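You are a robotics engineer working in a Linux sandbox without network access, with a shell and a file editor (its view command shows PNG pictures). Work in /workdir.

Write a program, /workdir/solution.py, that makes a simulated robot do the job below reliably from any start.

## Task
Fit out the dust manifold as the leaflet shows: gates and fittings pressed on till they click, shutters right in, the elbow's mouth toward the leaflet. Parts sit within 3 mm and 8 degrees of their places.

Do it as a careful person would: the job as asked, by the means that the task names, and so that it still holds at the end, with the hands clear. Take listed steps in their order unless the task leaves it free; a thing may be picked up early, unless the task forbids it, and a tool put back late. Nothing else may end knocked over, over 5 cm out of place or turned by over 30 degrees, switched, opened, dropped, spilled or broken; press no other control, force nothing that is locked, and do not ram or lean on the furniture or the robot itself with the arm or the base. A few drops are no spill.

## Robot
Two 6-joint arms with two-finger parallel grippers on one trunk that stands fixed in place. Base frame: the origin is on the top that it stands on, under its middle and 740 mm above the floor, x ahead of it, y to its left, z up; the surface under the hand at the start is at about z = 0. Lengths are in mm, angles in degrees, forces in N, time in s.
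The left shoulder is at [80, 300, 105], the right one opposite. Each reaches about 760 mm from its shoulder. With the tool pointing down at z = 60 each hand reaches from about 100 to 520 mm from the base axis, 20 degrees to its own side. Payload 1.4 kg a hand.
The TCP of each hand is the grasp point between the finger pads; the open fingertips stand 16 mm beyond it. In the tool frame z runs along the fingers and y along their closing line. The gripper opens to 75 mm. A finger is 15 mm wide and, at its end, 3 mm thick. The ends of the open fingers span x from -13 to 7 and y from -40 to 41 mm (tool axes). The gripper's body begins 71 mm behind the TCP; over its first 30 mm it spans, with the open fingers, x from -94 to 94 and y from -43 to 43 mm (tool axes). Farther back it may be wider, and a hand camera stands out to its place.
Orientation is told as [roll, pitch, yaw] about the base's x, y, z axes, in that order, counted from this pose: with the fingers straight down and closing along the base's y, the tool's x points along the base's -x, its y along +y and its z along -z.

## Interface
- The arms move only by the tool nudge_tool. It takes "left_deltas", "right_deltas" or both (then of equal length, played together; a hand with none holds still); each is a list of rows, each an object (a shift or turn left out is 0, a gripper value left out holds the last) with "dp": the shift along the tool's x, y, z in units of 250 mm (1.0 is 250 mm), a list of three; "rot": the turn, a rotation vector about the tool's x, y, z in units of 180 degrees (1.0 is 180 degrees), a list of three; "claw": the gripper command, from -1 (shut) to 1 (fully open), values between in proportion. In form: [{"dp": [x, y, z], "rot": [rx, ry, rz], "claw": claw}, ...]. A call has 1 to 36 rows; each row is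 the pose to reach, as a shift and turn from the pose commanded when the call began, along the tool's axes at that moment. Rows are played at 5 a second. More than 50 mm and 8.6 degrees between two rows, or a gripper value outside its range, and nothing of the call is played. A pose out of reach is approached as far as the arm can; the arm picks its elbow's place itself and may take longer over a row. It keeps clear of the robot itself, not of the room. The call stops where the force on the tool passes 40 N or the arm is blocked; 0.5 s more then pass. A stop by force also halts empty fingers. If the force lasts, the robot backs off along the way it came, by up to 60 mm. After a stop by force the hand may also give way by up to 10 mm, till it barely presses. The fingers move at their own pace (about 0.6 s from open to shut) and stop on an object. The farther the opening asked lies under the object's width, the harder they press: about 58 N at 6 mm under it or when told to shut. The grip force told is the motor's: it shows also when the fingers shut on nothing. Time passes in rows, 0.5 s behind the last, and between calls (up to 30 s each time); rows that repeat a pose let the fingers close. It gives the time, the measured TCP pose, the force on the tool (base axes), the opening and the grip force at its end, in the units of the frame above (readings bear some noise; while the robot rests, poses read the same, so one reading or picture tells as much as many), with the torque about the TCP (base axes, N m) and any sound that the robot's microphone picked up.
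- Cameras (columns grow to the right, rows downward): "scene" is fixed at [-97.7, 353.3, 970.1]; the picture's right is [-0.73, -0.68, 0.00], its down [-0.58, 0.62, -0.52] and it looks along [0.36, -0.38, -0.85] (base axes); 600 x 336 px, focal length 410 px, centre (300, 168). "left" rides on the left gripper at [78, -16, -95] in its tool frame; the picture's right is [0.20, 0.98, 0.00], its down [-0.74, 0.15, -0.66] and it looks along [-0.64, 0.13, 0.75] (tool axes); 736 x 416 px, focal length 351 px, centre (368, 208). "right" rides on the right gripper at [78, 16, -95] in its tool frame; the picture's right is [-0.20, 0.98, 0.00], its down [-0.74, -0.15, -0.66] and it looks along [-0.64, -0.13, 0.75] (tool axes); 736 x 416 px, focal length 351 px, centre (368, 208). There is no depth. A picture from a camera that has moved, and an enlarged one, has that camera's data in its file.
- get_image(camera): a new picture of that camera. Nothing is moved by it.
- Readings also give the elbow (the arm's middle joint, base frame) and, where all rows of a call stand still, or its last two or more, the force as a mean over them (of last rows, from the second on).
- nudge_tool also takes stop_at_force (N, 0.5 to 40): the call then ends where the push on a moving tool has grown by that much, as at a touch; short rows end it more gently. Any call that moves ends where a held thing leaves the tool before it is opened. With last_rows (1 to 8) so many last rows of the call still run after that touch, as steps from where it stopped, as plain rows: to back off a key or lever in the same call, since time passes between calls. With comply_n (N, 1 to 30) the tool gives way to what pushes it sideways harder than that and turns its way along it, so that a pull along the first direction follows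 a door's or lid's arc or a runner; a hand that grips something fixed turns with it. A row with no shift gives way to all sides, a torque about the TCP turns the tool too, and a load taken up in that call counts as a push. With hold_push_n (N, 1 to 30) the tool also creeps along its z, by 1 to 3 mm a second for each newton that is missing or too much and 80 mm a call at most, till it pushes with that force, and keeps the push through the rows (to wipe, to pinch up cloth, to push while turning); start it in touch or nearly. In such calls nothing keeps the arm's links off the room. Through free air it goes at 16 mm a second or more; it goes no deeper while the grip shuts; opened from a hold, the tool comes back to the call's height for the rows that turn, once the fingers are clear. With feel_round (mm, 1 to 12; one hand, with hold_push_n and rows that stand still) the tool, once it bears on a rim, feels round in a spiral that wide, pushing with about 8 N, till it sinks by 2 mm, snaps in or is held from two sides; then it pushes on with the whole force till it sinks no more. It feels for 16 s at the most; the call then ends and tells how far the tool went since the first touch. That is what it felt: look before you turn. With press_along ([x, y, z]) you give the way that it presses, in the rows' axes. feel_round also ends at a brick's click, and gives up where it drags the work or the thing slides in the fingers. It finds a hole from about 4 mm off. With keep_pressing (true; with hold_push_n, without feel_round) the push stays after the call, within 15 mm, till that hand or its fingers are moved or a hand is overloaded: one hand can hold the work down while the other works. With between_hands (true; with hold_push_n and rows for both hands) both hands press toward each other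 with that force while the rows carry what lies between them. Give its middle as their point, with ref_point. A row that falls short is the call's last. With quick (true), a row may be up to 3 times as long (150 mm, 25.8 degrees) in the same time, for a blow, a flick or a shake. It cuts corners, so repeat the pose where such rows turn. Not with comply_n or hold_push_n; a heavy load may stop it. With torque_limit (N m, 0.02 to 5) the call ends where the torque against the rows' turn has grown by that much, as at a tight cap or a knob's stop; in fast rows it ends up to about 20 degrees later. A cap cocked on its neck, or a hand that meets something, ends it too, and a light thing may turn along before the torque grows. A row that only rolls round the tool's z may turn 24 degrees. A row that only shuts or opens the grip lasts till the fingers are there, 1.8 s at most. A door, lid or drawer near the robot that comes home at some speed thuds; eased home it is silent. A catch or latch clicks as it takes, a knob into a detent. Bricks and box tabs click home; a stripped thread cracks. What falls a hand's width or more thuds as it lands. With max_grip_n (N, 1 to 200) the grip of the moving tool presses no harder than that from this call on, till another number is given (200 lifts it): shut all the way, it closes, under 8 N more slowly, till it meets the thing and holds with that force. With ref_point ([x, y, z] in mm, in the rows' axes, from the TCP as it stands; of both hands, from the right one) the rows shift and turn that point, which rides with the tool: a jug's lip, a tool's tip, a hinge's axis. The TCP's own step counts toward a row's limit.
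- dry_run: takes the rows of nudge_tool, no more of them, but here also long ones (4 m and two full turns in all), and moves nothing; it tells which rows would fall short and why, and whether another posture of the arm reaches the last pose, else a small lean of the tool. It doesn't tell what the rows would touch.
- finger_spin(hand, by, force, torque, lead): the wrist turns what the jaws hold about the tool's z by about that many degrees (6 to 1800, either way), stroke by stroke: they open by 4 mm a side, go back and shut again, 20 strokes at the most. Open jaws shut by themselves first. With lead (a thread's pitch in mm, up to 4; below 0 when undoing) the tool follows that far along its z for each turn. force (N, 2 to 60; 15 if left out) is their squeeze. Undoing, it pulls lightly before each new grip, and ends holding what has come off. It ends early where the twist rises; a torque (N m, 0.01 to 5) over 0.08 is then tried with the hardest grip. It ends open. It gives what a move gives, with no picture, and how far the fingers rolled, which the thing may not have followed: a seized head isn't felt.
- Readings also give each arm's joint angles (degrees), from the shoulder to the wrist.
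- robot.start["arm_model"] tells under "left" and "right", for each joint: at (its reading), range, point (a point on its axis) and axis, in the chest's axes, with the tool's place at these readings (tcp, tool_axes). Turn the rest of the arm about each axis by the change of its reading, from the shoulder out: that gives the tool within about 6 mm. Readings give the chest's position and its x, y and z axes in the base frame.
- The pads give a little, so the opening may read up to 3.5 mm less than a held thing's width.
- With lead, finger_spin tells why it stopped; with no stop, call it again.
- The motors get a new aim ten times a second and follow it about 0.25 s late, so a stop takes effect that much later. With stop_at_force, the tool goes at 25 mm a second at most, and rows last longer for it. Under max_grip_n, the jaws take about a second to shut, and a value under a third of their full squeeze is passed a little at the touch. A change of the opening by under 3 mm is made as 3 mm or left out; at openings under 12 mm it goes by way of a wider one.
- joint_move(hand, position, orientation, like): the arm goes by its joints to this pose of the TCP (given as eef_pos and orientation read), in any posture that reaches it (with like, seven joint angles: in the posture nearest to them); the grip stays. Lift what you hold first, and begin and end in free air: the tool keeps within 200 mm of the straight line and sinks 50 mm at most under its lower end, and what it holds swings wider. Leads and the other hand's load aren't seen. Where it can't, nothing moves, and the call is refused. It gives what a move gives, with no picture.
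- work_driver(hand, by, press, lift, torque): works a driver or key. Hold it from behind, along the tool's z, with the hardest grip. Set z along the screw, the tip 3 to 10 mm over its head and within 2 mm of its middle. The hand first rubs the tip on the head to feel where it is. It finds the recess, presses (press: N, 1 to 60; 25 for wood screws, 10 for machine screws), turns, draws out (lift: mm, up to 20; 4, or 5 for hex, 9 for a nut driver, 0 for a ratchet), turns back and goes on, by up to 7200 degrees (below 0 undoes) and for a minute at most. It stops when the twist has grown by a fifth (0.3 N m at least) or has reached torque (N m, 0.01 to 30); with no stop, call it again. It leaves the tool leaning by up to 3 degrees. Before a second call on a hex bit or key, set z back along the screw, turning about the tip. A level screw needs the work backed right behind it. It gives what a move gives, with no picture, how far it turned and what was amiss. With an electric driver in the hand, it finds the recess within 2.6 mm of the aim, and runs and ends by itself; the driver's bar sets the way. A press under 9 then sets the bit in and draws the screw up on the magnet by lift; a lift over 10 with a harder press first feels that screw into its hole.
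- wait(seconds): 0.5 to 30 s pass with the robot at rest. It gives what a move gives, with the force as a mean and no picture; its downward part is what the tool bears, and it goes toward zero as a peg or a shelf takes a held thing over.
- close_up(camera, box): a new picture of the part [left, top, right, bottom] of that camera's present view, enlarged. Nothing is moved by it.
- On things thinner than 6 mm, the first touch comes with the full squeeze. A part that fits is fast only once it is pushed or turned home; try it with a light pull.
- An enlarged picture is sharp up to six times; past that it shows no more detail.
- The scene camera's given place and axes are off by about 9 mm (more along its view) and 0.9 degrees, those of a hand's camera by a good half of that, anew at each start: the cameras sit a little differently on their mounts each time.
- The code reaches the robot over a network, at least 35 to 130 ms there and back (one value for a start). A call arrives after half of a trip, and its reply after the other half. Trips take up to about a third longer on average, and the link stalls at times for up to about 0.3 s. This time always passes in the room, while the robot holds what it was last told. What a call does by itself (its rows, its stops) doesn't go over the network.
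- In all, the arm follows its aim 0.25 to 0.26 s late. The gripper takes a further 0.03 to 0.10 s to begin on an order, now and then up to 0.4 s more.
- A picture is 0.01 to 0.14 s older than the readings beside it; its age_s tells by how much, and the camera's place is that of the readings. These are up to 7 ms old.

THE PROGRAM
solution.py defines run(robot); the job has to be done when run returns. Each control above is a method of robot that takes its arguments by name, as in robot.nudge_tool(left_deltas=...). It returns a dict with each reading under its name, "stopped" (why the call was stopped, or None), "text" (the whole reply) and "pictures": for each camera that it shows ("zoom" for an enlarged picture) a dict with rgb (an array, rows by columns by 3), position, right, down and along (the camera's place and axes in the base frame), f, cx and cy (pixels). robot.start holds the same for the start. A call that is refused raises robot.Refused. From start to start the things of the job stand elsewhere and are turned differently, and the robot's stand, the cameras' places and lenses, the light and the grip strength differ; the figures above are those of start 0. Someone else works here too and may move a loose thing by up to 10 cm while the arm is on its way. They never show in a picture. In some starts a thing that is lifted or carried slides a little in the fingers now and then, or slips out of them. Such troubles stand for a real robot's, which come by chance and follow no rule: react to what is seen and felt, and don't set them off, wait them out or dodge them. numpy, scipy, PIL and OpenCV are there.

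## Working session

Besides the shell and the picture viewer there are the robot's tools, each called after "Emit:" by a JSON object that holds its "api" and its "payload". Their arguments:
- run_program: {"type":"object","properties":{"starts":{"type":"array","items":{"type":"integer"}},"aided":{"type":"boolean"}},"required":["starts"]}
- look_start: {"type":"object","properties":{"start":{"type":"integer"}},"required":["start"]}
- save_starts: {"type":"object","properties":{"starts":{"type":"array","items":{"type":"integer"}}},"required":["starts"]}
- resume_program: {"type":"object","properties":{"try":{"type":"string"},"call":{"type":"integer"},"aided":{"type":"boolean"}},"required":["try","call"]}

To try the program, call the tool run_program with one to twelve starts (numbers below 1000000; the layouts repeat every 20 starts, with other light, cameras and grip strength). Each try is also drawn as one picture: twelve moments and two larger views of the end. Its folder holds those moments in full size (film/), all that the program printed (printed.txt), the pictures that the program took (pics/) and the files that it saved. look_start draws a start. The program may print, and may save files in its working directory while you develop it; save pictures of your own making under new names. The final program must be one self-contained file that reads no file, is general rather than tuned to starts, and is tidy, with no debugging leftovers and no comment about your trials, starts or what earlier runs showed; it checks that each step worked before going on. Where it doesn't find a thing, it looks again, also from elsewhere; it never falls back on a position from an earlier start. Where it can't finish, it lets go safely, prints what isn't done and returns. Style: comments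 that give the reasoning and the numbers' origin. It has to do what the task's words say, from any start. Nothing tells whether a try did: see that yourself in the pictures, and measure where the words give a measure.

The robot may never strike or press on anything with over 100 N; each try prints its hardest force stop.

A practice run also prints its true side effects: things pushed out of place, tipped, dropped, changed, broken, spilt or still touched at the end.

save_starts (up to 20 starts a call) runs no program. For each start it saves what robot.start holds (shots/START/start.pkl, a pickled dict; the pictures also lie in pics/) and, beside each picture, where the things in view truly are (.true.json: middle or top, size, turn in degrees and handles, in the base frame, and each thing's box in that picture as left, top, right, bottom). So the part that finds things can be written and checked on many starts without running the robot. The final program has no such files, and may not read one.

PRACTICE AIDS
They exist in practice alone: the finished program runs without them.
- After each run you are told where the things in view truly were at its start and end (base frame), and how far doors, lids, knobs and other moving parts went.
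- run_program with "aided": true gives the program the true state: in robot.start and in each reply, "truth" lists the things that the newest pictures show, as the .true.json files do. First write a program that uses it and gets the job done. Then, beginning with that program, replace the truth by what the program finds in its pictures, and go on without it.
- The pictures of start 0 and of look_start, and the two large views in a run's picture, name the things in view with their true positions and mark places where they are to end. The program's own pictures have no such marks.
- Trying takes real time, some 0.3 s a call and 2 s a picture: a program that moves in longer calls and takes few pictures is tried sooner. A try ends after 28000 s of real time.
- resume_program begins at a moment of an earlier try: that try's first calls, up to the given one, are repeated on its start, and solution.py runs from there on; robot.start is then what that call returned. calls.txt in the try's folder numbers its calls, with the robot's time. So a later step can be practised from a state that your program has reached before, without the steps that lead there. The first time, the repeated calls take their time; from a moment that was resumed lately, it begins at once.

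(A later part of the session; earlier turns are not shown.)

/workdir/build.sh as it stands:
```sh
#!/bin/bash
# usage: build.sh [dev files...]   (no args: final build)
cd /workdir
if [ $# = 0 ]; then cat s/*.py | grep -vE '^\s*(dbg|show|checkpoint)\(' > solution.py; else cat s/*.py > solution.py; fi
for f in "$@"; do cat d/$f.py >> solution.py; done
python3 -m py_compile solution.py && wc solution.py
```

```bash
cd /workdir && cat s/85_work.py; cat d/dev.py d/full.py d/rake.py
```

```text
# ---------------------------------------------------------------------------------------------
# Taking parts, putting them down, and fitting them.

PUSHES = (12, 19, 25, 31, 36, 41)               # N; a push fit takes up to 25, and the joints' friction some 10 more
SLIDES = (1.5, 3, 4.5)                          # N; a shutter runs lightly, and a harder push levers its gate off
# Between the pads a part can slide along the tool's x and z and turn about its y; little else.
GRIP_DOUBT = (2.5, 1, 2.5, 1.5, 3, 1.5)
GRIP_SHIFTS = lattice(range(-10, 11), 0, range(-5, 15))
GRIP_TURNS = shift(0, 0, 8) @ ry(np.arange(-42, 43, 2)) @ shift(0, 0, -8)
SEAT_DOUBT, SEAT_SHIFTS = (3, 3, 3, 0.3, 0.3, 1), lattice(*[np.arange(-9, 9.1, 1.2)] * 3)


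class Worker(Planner):
    def __init__(self, arms, parts):
        super().__init__(arms, parts)
        self.collar = Mesh(collar_skin())

    def reach(self, arm, tool):
        q = joint_angles(arm.side, tool)
        if arm.margin(q) < 0 or self.gaps(arm, q, hand_balls(arm), self.solids(arm))[0] < -1 or not self.go(arm, q):
            raise Setback(f'the {arm.name} arm finds no way')

    def refind(self, arm, part, doubt):
        """Fit a loose part anew from close by. The arm may be a centimetre off there, and the part may have been moved."""
        view, mesh, guesses = arm.look(), part.kind.mesh, [part.pose]
        for _, colour, fit in self.sight_parts(arm, view):
            step = between(part.pose, fit.pose, mesh.middle)[:3]
            if colour == part.colour and norm(step) < 25:
                turned = lookalike(part.kind, fit.pose, part.pose, 25, 30) is None
                guesses.append(fit.pose if turned else shift(*step) @ part.pose)
        fits = [best_fit(view, mesh, guess, (doubt, doubt, doubt, 1.5, 1.5, doubt), (doubt / 2,) + FINE) for guess in guesses]
        fits.append(close_fit(view, mesh, part.pose, (3, 3, 3, 1.5, 1.5, 3), (), lattice(*[np.linspace(-2, 2, 21) * doubt] * 3)))
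        fit = max(fits, key=lambda f: f.support)
        dbg(f'[{view.n}] refind {part}', between(part.pose, fit.pose, part.kind.mesh.middle), f'{fit.outline:.2f} {fit.score:.2f} {fit.count}', [round(f.support) for f in fits])
        show(view, 'refind', [(part.kind.mesh, fit.pose)])
        if fit.quality < POOR or not is_alike(part.kind, fit.pose, part.pose, 40, 30):
            part.forget()
            self.notice(arm, view)
            raise Setback(f'the {part} is not where it was')
        part.pose = fit.pose

    def grasp(self, move):
        arm, part = move.arm, move.part
        self.go_home(arm.partner)
        arm.set_opening(opening_for(move.width))
        self.reach(arm, part.pose @ move.grip @ shift(0, 0, -BACK))
        self.refind(arm, part, 8)
        arm.way_out = -BACK * arm.tool[:3, 2]
        # On its way in the hand strays by up to 6 mm more. Where the open fingers lack that room, it is lined up first.
        before, room = part.pose @ move.grip @ shift(0, 0, 8 - BACK), (arm.opening - move.width) / 2
        if abs((inv(before) @ arm.tool)[1, 3]) + 6 > room:
            arm.settle(before, -10 * before[:3, 2], 2, tries=2)
        arm.glide(part.pose @ move.grip @ shift(0, 0, -14), pace=5)
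        self.refind(arm, part, 3)
        tool = part.pose @ move.grip
        if arm.settle(tool, -12 * tool[:3, 2], 1.6, tries=3) > 8:
            raise Setback(f'the fingers do not get round the {part}')
        arm.part, arm.grip, arm.way_out = part, inv(arm.tool) @ part.pose, HOVER * UP
        arm.squeeze(GENTLE)
        dbg('  width', arm.opening, move.width, 'grip off', between(arm.grip, inv(move.grip), part.kind.mesh.middle))
        if not -5 < arm.opening - move.width < 3:
            self.let_go(arm, max(move.width, arm.opening))
            part.forget()
            raise Setback(f'the fingers missed the {part}')
        arm.grip = shift(0, -apply(arm.grip, apply(move.grip, (0, 0, 8)))[1], 0) @ arm.grip

    def lift(self, arm):
        arm.glide(shift(0, 0, HOVER) @ arm.tool, learn=False)
        arm.way_out, arm.part.doubts = None, 0
        self.measure_grip(arm)

    def measure_grip(self, arm, view=None, others=()):
        """Find the held part's pose in the hand, for it may have slid. The fit is made in the tool's frame."""
        mesh, tool = arm.part.kind.mesh, arm.tool
        if arm.opening < EMPTY:
            raise Setback(f'the {arm.part} has slipped out of the fingers')
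        view = copy.copy(view or arm.look(apply(tool @ arm.grip, mesh.middle), 60))
        view.pose = arm.mount
        fit = close_fit(view, mesh, arm.grip, GRIP_DOUBT, [(m, inv(tool) @ pose) for m, pose in others], GRIP_SHIFTS, GRIP_TURNS)
        dbg(f'[{view.n}] in hand', between(arm.grip, fit.pose, mesh.middle), f'{fit.outline:.2f} {fit.score:.2f} {fit.count} {fit.support:.0f}', arm.opening)
        show(view, 'hand', [(mesh, tool @ fit.pose)] + list(others))
        if fit.quality < POOR:
            raise Setback(f'the {arm.part} cannot be made out in the hand')
        arm.grip = fit.pose

    def let_go(self, arm, width):
        arm.relax()
        arm.set_opening(opening_for(width))
        arm.part, arm.way_out = None, -BACK * arm.tool[:3, 2]
        self.withdraw(arm)

    def withdraw(self, arm):
        """Take the way out; where that leaves the arm's reach or meets something, go part of it and rise."""
        hand, solids = gripper_balls(arm.side, arm.opening), self.solids(arm, self.parts)
        least = min(self.gaps(arm, arm.q, hand, solids)[0], 3) - 1
        for share, rise in ((1, 0), (0.7, 0), (0.7, 20), (0.4, 0), (0.4, 30), (0, 40), (0, 20)):
            steps = np.outer((0.25, 0.5, 0.75, 1), share * arm.way_out + rise * UP)
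            qs = joint_angles(arm.side, shift(*steps.T) @ arm.tool)
            if arm.margin(qs).min() > -1 and self.gaps(arm, qs, hand, solids).min() > least:
                arm.follow(list(qs), pace=15, learn=False)
                break
        arm.way_out = None

    def put_down(self, arm, release, target):
        """Lower the held part by feel till the table takes it, for the table's height is known only to a centimetre."""
        part = arm.part
        self.reach(arm, shift(0, 0, HOVER) @ release @ inv(arm.grip))
        tool, arm.way_out = release @ inv(arm.grip), HOVER * UP
        arm.glide(shift(0, 0, 14) @ tool, pace=5)
        for height in (4, -3, -9, -15, -21):
            arm.glide(shift(0, 0, height) @ tool, pace=3, learn=False)
            if arm.tool[2, 3] - tool[2, 3] > height + 4.5:
                break
        dbg('  put down', height, between(tool, arm.tool), 'lag', arm.lag, arm.force)
        part.pose = shift(*(arm.tool - tool)[:3, 3]) @ target
        self.let_go(arm, arm.opening)
        self.refind(arm, part, 8)

    def set_aside(self, move):
        arm, part, release = move.arm, move.part, move.release
        self.reach(arm, shift(0, 0, HOVER) @ release @ inv(arm.grip))
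        self.measure_grip(arm)
        planned, hand = release @ move.grip, gripper_balls(arm.side, opening_for(move.width))
        if lowest(release @ inv(arm.grip), hand) < min(lowest(planned, hand), 3) - 3:
            # It has turned in the fingers, and the hand would meet the table first. Any part bears 10 degrees more tipping.
            release = shift(0, 0, -lowest(planned @ arm.grip, part.kind.balls)) @ planned @ arm.grip
        if not is_alike(part.kind, release, move.release, 30, 10) or self.strain(arm, release @ inv(arm.grip)) > self.strain(arm, planned) + 3:
            raise Setback(f'the {part} has slid too far in the fingers')
        turned_over = part.pose[2, :3] @ move.target[2, :3] < 0.9
        self.put_down(arm, release, move.target)
        if turned_over:
            part.doubt_facing()

    def rake(self, part):
        """Drag a part into the open, for it lies too tight or too askew to be taken."""
        part.doubts = 0
        arm, tools = self.stroke_for(part)
        dbg('== rake', part, arm.name, euler(part.pose), euler(tools[1]), euler(tools[-1]))
        self.go_home(arm.partner)
        arm.set_opening(FORK)
        self.reach(arm, tools[0])
        arm.way_out = 50 * UP
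        for tool in tools[[1, -1]]:
            arm.glide(tool, pace=4, learn=False)
            dbg('  raked', between(tool, arm.tool), arm.force)
        arm.relax()
        self.withdraw(arm)
        part.pose = shift(*(0.6 * (tools[-1] - tools[1])[:3, 3])) @ part.pose
        part.forget()

    def sight_joint(self, move, seat, spot):
        """Measure the held part and its seat in one picture of a spot in the seat's frame. Gives the seat's pose."""
        arm, part, gate = move.arm, move.part, self.gate_at(move.port)
        mesh, host = (self.collar, port(move.port)) if part is gate else (gate.kind.mesh, gate.seat)
        inside = inv(self.manifold @ host) @ move.target
        view, host = arm.look(apply(seat, spot), 60), seat @ inv(inside)
        self.measure_grip(arm, view, [(mesh, host)])
        fit = close_fit(view, mesh, host, SEAT_DOUBT, [(part.kind.mesh, arm.tool @ arm.grip)], SEAT_SHIFTS)
        dbg(f'[{view.n}] host', between(host, fit.pose), f'{fit.outline:.2f} {fit.score:.2f} {fit.count}')
        show(view, 'joint', [(mesh, fit.pose), (part.kind.mesh, arm.tool @ arm.grip)])
        if fit.quality < POOR or norm(between(fit.pose @ inside, move.target)[:3]) > 16:
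            raise Setback(f'the seat of the {part} cannot be made out')
        dbg('   part from seat', euler(inv(fit.pose @ inside) @ arm.tool @ arm.grip))
        return fit.pose @ inside

    def lead_in(self, move, out, depth, tip, enough, beyond, force):
        """Start the held part into its seat, by enough mm at least. Gives the seat's pose.

        In the part's frame, it comes from the side out, and its tip has to go in by depth. It is
        sent beyond mm past the mouth; if it sticks there, it is swayed under that light force.
        """
        arm, seat, spot = move.arm, move.target, np.add(tip, (depth + 8) * out)

        def tool(short):
            return seat @ shift(*(short * out)) @ inv(arm.grip)

        def off():
            return between(np.eye(4), inv(seat) @ arm.tool @ arm.grip, tip)

        def entered():
            dbg('  entered', off(), 'F', arm.force, 'lag', arm.lag)
            return off()[:3] @ out < depth - enough and norm(np.cross(off()[:3], out)) < 4.5

        self.reach(arm, tool(depth + 20))
        seat = self.sight_joint(move, seat, spot)
        # Pads that are over 7 mm beside the line of the push cock the part.
        beside = norm(np.cross(between(move.grip, inv(arm.grip), (0, 0, 8))[:3], out))
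        if beside > 7 or self.room_for(arm, tool(0), move.width, (depth + 15) * seat[:3, :3] @ out, self.at_port(move.port)) < 0:
            raise Setback(f'the {move.part} has slid too far in the fingers')
        arm.glide(tool(depth + 10), pace=3)
        arm.squeeze(FIRM)
        for _ in range(7):
            back = 12 * seat[:3, :3] @ out
            arm.settle(tool(depth + 4.5), back, 0.9, apply(arm.grip, tip))
            seat = self.sight_joint(move, seat, spot)
            if norm(np.cross(off()[:3], out)) < 1.6 and norm(off()[3:]) < 3.5:
                arm.way_out = (depth + 12) * unit(back)
                arm.run_up(tool(depth), back, beyond)
                if not entered():
                    arm.press(tool(depth - 6), -force * unit(back), sway=1.5)
                if entered():
                    return seat
        raise Setback(f'the {move.part} does not go into its seat')

    def press_on(self, move):
        arm, part = move.arm, move.part
        depth = GATE_BODY[0] if part.kind.name == 'gate' else GATE_TOP - GATE_BODY[1]
        seat = self.lead_in(move, UP, depth, (0, 0, 0), enough=5, beyond=14, force=5)
        for force in PUSHES:
            arm.press(seat @ inv(arm.grip), -force * UP)
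            dbg('  pressed', force, euler(inv(seat) @ arm.tool @ arm.grip), 'F', arm.force, 'lag', arm.lag, arm.sounds)
            if 'snap' in arm.sounds:
                return
            if force > PUSHES[0] and (inv(seat) @ arm.tool @ arm.grip)[2, 3] > 8:
                break
        arm.relax()
        if 'snap' not in arm.sounds:
            raise Setback(f'the {part} did not click')

    def press_again(self, arm):
        """Press on a part that has sprung loose in its seat. It may be the one under it that has, so all pushes are made."""
        arm.squeeze(FIRM)
        tool = arm.tool
        for force in PUSHES[:-1]:
            arm.press(shift(0, 0, -4) @ tool, -force * UP)
            dbg('  pressed again', force, between(tool, arm.tool), 'F', arm.force, arm.sounds)

    def slide(self, arm, tool, way):
        """Push a shutter along its way till the tool is at this pose. Tells by how many mm it stays short.

        The command never runs far ahead, so that the push stays light; where the tip catches, it is swayed free.
        """
        stalls = 0
        for _ in range(14):
            stage = max(0, between(arm.tool, tool)[:3] @ way - (5 if stalls else 16))
            arm.press(shift(*(-stage * way)) @ tool, SLIDES[max(stalls - 1, 0)] * way, sway=1.2 * bool(stalls))
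            short = between(arm.tool, tool)[:3] @ way
            dbg('  pushed', round(stage), stalls, between(tool, arm.tool), 'F', arm.force, 'lag', arm.lag, arm.sounds)
            stalls = stalls + 1 if short - stage > 4 else 0
            if short < 4 or stalls > len(SLIDES):
                break
        return short

    def slide_in(self, move):
        """Once it is half in, a shutter stays when it is let go, and can be pushed the rest of its way."""
        seat = self.lead_in(move, np.array([-1.0, 0, 0]), SHUTTER_WAY, (76, 0, 2), enough=8, beyond=9, force=2.5)
        if self.slide(move.arm, seat @ inv(move.arm.grip), seat[:3, 0]) > 35:
            raise Setback('a shutter jams')

    def carry_out(self, move):
        arm, part = move.arm, move.part
        dbg(f'== {move.part} {move.arm.name} lean {move.part.kind.lean[move.choice % len(move.part.kind.grip)]} width {move.width} to', move.port, euler(move.target), 'from', euler(part.pose))
        self.grasp(move)
        arm.sounds = ''
        if move.port and is_alike(part.kind, part.pose, move.target, 14, 10):
            self.press_again(arm)
        else:
            self.lift(arm)
            if move.port is None:
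                return self.set_aside(move)
            self.slide_in(move) if part.kind.name == 'shutter' else self.press_on(move)
        part.move, part.seat = move, self.seat_for(part, move.port)
        self.let_go(arm, move.width)

    def heed_pop(self, arm):
        """A pop tells that something has come off at the port next to the hand. The topmost part there counts as loose again."""
        if arm.heard_pop_at is not None:
            colour = min(PORTS, key=lambda colour: norm((self.manifold @ port(colour))[:3, 3] - arm.heard_pop_at))
            arm.heard_pop_at = None
            for part in [part for part in self.at_port(colour) if part.kind.name != 'shutter'][-1:]:
                print(f'The {part} has come off.')
                part.pose, part.seat = self.pose_of(part), None

    def review(self, shutter):
        """Look down on a shutter in its gate. Tells by how many mm it is short of right in."""
        gate, seat = self.gate_at(shutter.port), self.pose_of(shutter)
        handle, there = apply(seat, (12, 0, 12)), self.at_port(shutter.port)
        eye = handle + (-90, 0, 190)
        arm = self.visit(handle, [gate, shutter], lambda eyes: 1 - norm(eyes - eye) / 400, (170, 330), 85, 45)
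        if arm is None:
            raise Setback('no way is found to look at the shutters')
        view = arm.look(handle + (10, 0, 0), 62)
        others = [(part.kind.mesh, self.pose_of(part)) for part in there if part is not gate]
        host = close_fit(view, gate.kind.mesh, self.pose_of(gate), SEAT_DOUBT, others, SEAT_SHIFTS)
        seat, others = host.pose @ SHUTTER_IN, [(gate.kind.mesh, host.pose)]
        fit = close_fit(view, shutter.kind.mesh, seat, (3, 0.5, 0.3, 0.3, 0.3, 0.7), others, np.outer(np.arange(-45, 1), seat[:3, 0]))
        dbg(f'[{view.n}] review', shutter.port, between(self.pose_of(gate), host.pose), f'{host.quality:.2f}', euler(inv(seat) @ fit.pose), f'{fit.quality:.2f}')
        show(view, 'review', [(gate.kind.mesh, host.pose), (shutter.kind.mesh, fit.pose)])
        if min(host.quality, fit.quality) < POOR:
            raise Setback(f'the shutter in the {gate} cannot be made out')
        return -(inv(seat) @ fit.pose)[0, 3]

    def push_home(self, shutter, short):
        """Push a shutter in with the shut fingers, held as for gripping it but behind its handle."""
        arm, seat = shutter.move.arm, self.pose_of(shutter)
        behind, touching = (seat @ shift(-back, 0, 0) @ shutter.move.grip for back in (short + 28, 14))
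        self.go_home(arm.partner)
        arm.set_opening(SHUT)
        self.reach(arm, shift(0, 0, 25) @ behind)
        arm.way_out = -25 * seat[:3, 0] + 15 * UP
        arm.glide(behind, pace=5)
        self.slide(arm, touching, seat[:3, 0])
        arm.press(touching, SLIDES[1] * seat[:3, 0])
        arm.relax()
        self.withdraw(arm)

    def recover(self, arm):
        """Get an arm free, empty and under exact command, wherever a setback left it."""
        if arm.aim is not None and arm.way_out is not None:
            arm.relax()
            self.withdraw(arm)
        for attempt in range(6):
            if arm.aim is None:
                # Toward home lies away from the joints' stops, the trunk and the other arm.
                homeward = unit(jacobian(arm.side, arm.q, arm.tool[:3, 3])[:3] @ (home(arm) - arm.q))
                astray = 20 * UP + (15 + 5 * attempt) * homeward + self.random.normal(0, 3 * attempt, 3)
                arm.shove(astray if arm.way_out is None else arm.way_out)
                arm.way_out = None
            if not arm.adrift or arm.anchor(arm.q) or arm.aim is not None:
                break
        else:
            raise Setback(f'the {arm.name} arm is stuck')
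        part = arm.part
        if part is None:
            return
        arm.squeeze(GENTLE)
        if arm.opening < EMPTY:
            part.pose, arm.part = arm.tool @ arm.grip, None
            part.forget()
        else:
            place = self.parking_place(arm)
            self.put_down(arm, place, place)


import pickle as _pickle, time as _time
np.set_printoptions(precision=2, suppress=True, linewidth=170)
class Rec:
    def __init__(s, robot):
        s._r = robot; s.start = robot.start; s.Refused = robot.Refused; s.n = 0; s.truth = robot.start.get('truth'); s.t = 0
        s.f = open('log.pkl', 'wb'); s.put('start', {}, robot.start)
    def put(s, name, kw, r):
        r = dict(r); r.pop('text', None) if name != 'dry_run' and not r.get('stopped') else None
        if 'pictures' in r:
            r['pictures'] = {c: dict(p, rgb=cv2.imencode('.png', p['rgb'])[1].tobytes()) for c, p in r['pictures'].items()}
        _pickle.dump((s.n, name, kw, r), s.f); s.f.flush()
    def note(s, tag, **kw):
        _pickle.dump((s.n, 'note:' + tag, kw, {}), s.f); s.f.flush()
    def __getattr__(s, name):
        fn = getattr(s._r, name)
        def call(**kw):
            s.n += 1
            r = fn(**kw); s.put(name, kw, r)
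            s.truth = r.get('truth', s.truth); s.t = r.get('time_s', s.t)
            for k, v in r.items():
                if ('heard' in k and v != 'snap'): print(f'  [{s.n}] {k}: {v}')
            return r
        return call
_dbg = open('debug.txt', 'w')
def dbg(*a): print(*a, file=_dbg, flush=True)
def euler(T): return np.r_[T[:3, 3], Rotation.from_matrix(T[:3, :3]).as_euler('xyz', degrees=True)]
_look = Arm.look
def _look2(self, at=None, reach=0):
    v = _look(self, at, reach); v.n = self.robot.n
    self.robot.note('look', arm=self.name, camera=v.pose, tool=self.tool, opening=self.opening, bare=self.bare, offset=self.offset, grip=self.grip, part=str(self.part))
    return v
Arm.look = _look2
_add = Calibration.add
def _add2(self, arm, fit):
    before = between(fit.pose, self.manifold, (0, 0, DECK)) if self.sightings else 0
    _add(self, arm, fit)
    P = arm.tool @ arm.mount @ inv(fit.view.pose) @ fit.pose
    dbg(f'[{arm.robot.n}] sight {arm.name} {fit.score:.2f} q', np.round(arm.q), 'miss', before, '->', between(P, self.manifold, (0, 0, DECK)))
    arm.robot.note('calib', values=self.values.copy(), mounts=self.mounts, manifold=self.manifold)
Calibration.add = _add2
_play = Arm.play
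def _play2(self, aims, opening=None, **o):
    q0 = self.bare
    try: _play(self, aims, opening, **o)
    finally:
        self.robot.note('play', arm=self.name, aim=np.array(aims[-1]), lag=self.lag, bare=self.bare, q0=q0, rows=len(aims), force=self.force)
        if np.abs(self.lag).max() > 3 and self.part is None: dbg(f'  [{self.robot.n}] big lag', self.lag, 'at', self.aim)
Arm.play = _play2
def state_of(S):
    return dict(n=S.arms[0].robot.n, values=S.calibration.values.copy(), mounts=S.calibration.mounts, sightings=list(S.calibration.sightings), leaflet=S.leaflet,
                arms=[{k: _pickle.loads(_pickle.dumps(v)) for k, v in vars(a).items() if k not in ('robot', 'part', 'lens', 'partner')} | dict(held=a.part and S.parts.index(a.part), f=a.lens.f) for a in S.arms],
                parts=[{k: v for k, v in vars(p).items() if k not in ('kind', 'move')} | dict(move=p.move and dict(vars(p.move), part=None, arm=S.arms.index(p.move.arm))) for p in S.parts], random=S.random.bit_generator.state)
def checkpoint(S, tag):
    dbg(f'[{S.arms[0].robot.n}] checkpoint', tag)
    S.arms[0].robot.note('checkpoint', label=tag, state=state_of(S))
def show(view, tag, items):
    _robot.note('show', view=view.n, label=tag, poses=[(getattr(m, 'name', None), P) for m, P in items], camera=view.pose)
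def named(W):
    for p in W.parts: p.kind.mesh.name = p.kind.name
    W.collar.name, W.mesh.name = 'collar', 'manifold'
def resumed(robot, blob):
    import base64, zlib
    st = _pickle.loads(zlib.decompress(base64.b64decode(blob))); robot.n = st['n']; arms = []
    stages = make_stages(make_kinds()); parts = sum(stages, [])
    for s in st['arms']:
        a = Arm.__new__(Arm); a.heard_pop_at = None; vars(a).update(s); a.robot = robot; a.adrift = True; a.part = None if s['held'] is None else parts[s['held']]
        a.lens = View(dict(f=s['f'], cx=368, cy=208, rgb=np.zeros((416, 736, 3), np.uint8)), np.eye(4)); arms.append(a)
    W = Worker(arms, parts)
    for p, s in zip(parts, st['parts']):
        vars(p).update(s)
        p.doubts = s.get('doubts', 0)
        if 'upset' not in s: p.upset = p.last_place is not None
        if p.move: m = Move.__new__(Move); vars(m).update(p.move, part=p, arm=arms[p.move['arm']]); p.move = m
    W.calibration.values, W.calibration.mounts, W.calibration.sightings, W.leaflet = st['values'], st['mounts'], st['sightings'], st['leaflet']
    W.random.bit_generator.state = st['random']
    vars(W).update(st.get('extra', {}))
    return W, stages
_run = run
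def run(robot):
    global _robot, MOST_STEPS
    _robot = robot = Rec(robot); t0 = _time.time()
    if 'BLOB' in globals():
        W, stages = resumed(robot, BLOB); named(W); MOST_STEPS = MOVES
        work(W, stages, list(PORTS * 2)); stand_down(W)
        print('done', [str(p) for p in W.parts if not p.fitted])
    else:
        _run(robot)
    print(robot.n, robot.t, round(_time.time() - t0), round(_time.process_time()))
_winit = Worker.__init__
def _winit2(self, *a): _winit(self, *a); named(self)
Worker.__init__ = _winit2
_cal = Worker.calibrate
def _cal2(self): _cal(self); _robot.note('search')
Worker.calibrate = _cal2
def run(robot):
    global _robot
    _robot = robot = Rec(robot); W, stages = resumed(robot, BLOB); named(W)
    def near(p): 
        c = apply(p.pose, p.kind.mesh.middle)
        t = min(robot.truth, key=lambda t: norm(np.subtract(t['centre'], c))); return t['name'][:14], t['centre'], t.get('tilt')
    for i in (2, 4, 5, 6, 7, 8, 9, 11):
        p = W.parts[i]
        try:
            for a in W.arms: W.recover(a)
            before = apply(p.pose, p.kind.mesh.middle); W.rake(p); W.search([p])
            print(p, before.round(), p.last_place.round(), p.pose is not None and (apply(p.pose, p.kind.mesh.middle).round(), p.kind.rest_of(p.pose), near(p)))
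        except Setback as e: print(p, e)
```

```bash
cd /workdir && grep -E "^==|SETBACK|raked" runs/032_start64/debug.txt | cut -c1-170; cat res.py | head -40
```

```text
[417] SETBACK no way is found to take the steel shutter
== rake steel shutter right [ 120.62 -323.92   -4.28   -0.31   -1.22   -4.63] [ 170.87 -363.55   10.83 -180.    -15.96 -143.01] [ 215.08 -276.65   10.83 -180.    -15.96 -
  raked [ 3.42  0.26  9.99  0.08 -0.88  0.22] [ 3.   2.9 15.2]
  raked [-10.21  -9.45   9.14  -2.92   2.86   0.7 ] [-2.  -2.1  3.4]
== steel shutter right lean -22 width 12.0 to None [234.57  35.79   0.     0.     0.    71.61] from [ 148.51 -255.94   -0.74    0.33    0.65    3.34]
== steel shutter right lean 30 width 25.6 to yellow [370.09  45.29  78.5    0.     0.     0.03] from [235.37  34.63  -0.08   0.34   0.06  71.54]
== white cap right lean 22 width 49 to blue [ 419.68 -134.69   89.1     0.      0.    -14.97] from [ 409.54 -395.84   -0.87   -1.12    0.06    0.57]
== orange cuff left lean 30 width 49 to green [419.63 -44.69  89.1    0.     0.    15.03] from [276.95 306.75   3.3   -0.41   1.67  -0.03]
== grey reducer right lean -65 width 49 to None [263.31 -89.43   0.     0.     0.   -12.14] from [ 344.92 -314.72   28.07  179.77   76.57   13.67]
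== grey reducer left lean 22 width 49 to yellow [419.59  45.31  89.1    0.     0.    45.03] from [256.31 -87.84   3.04  -0.25   0.55 -11.4 ]
[623] SETBACK the left arm was stopped: stopped in row 6 (left hand): the held thing left the tool; the commanded pose is now the measured one
# usage: res.py RUN [checkpoint call or -1] [moves] : writes d/blob.py, builds, prints the call to resume at
import sys;exec(open('/workdir/dl.py').read())
import base64,zlib
C=[e[2] for e in load(sys.argv[1],False) if e[1]=='note:checkpoint'];n=int(sys.argv[2]) if len(sys.argv)>2 else -1
c=[c for c in C if n<0 or c['state']['n']<=n][-1]
open('/workdir/d/blob.py','w').write(f"BLOB={base64.b64encode(zlib.compress(pickle.dumps(c['state'])))!r}\nMOVES={sys.argv[3] if len(sys.argv)>3 else 99}\n")
os.system('/workdir/build.sh dev blob '+(sys.argv[4] if len(sys.argv)>4 else 'go'));print('resume',sys.argv[1],'at',c['state']['n'],c['label'])
```

View /workdir/runs/032_start64/film.png

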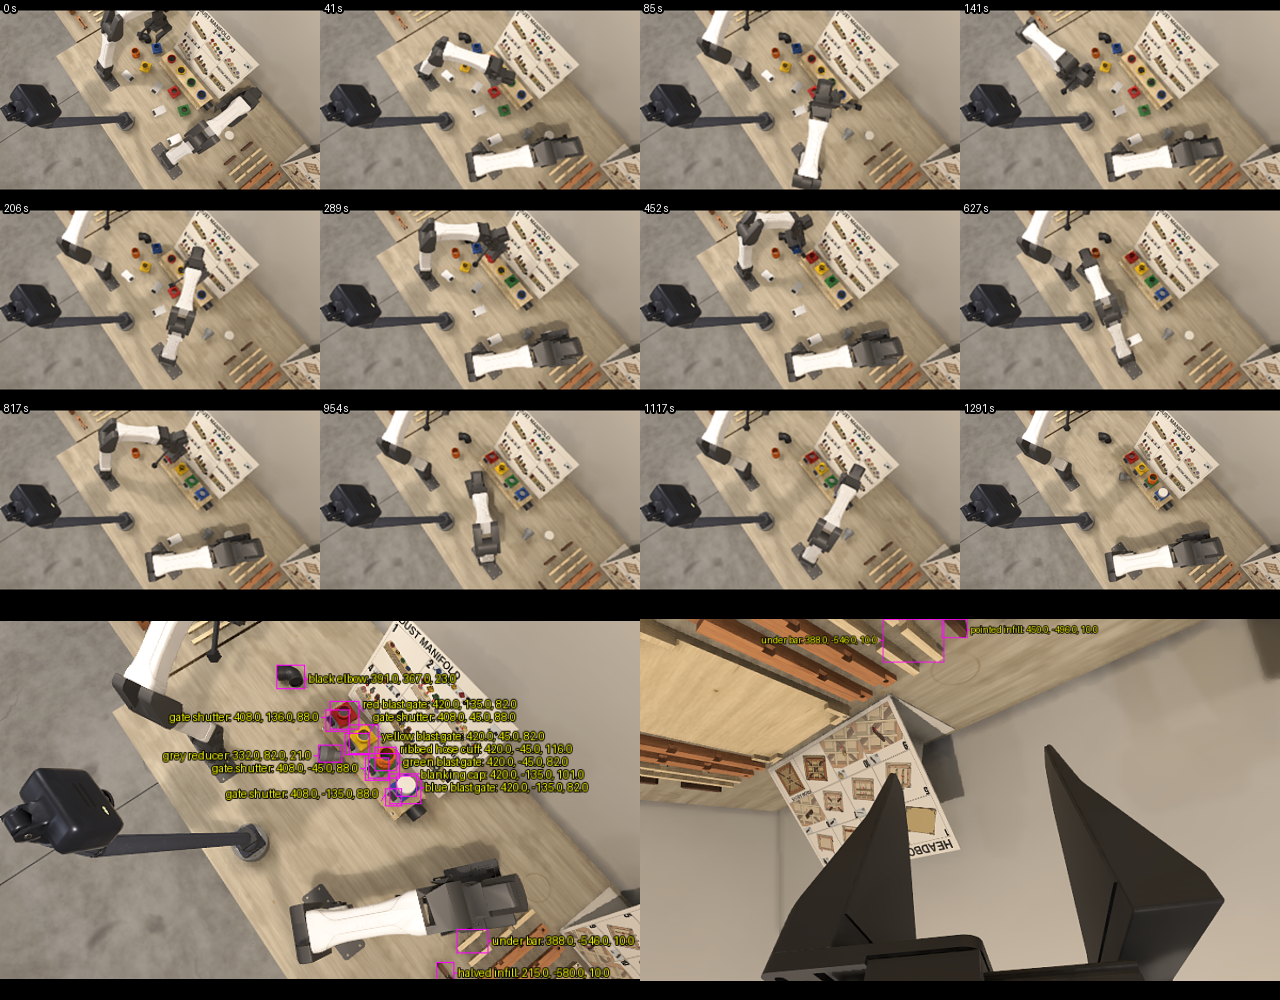

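```bash
cd /workdir && ./build.sh dev full && cp -r s tmp/s_033
```

```text
  2319  16503 127715 solution.py
```

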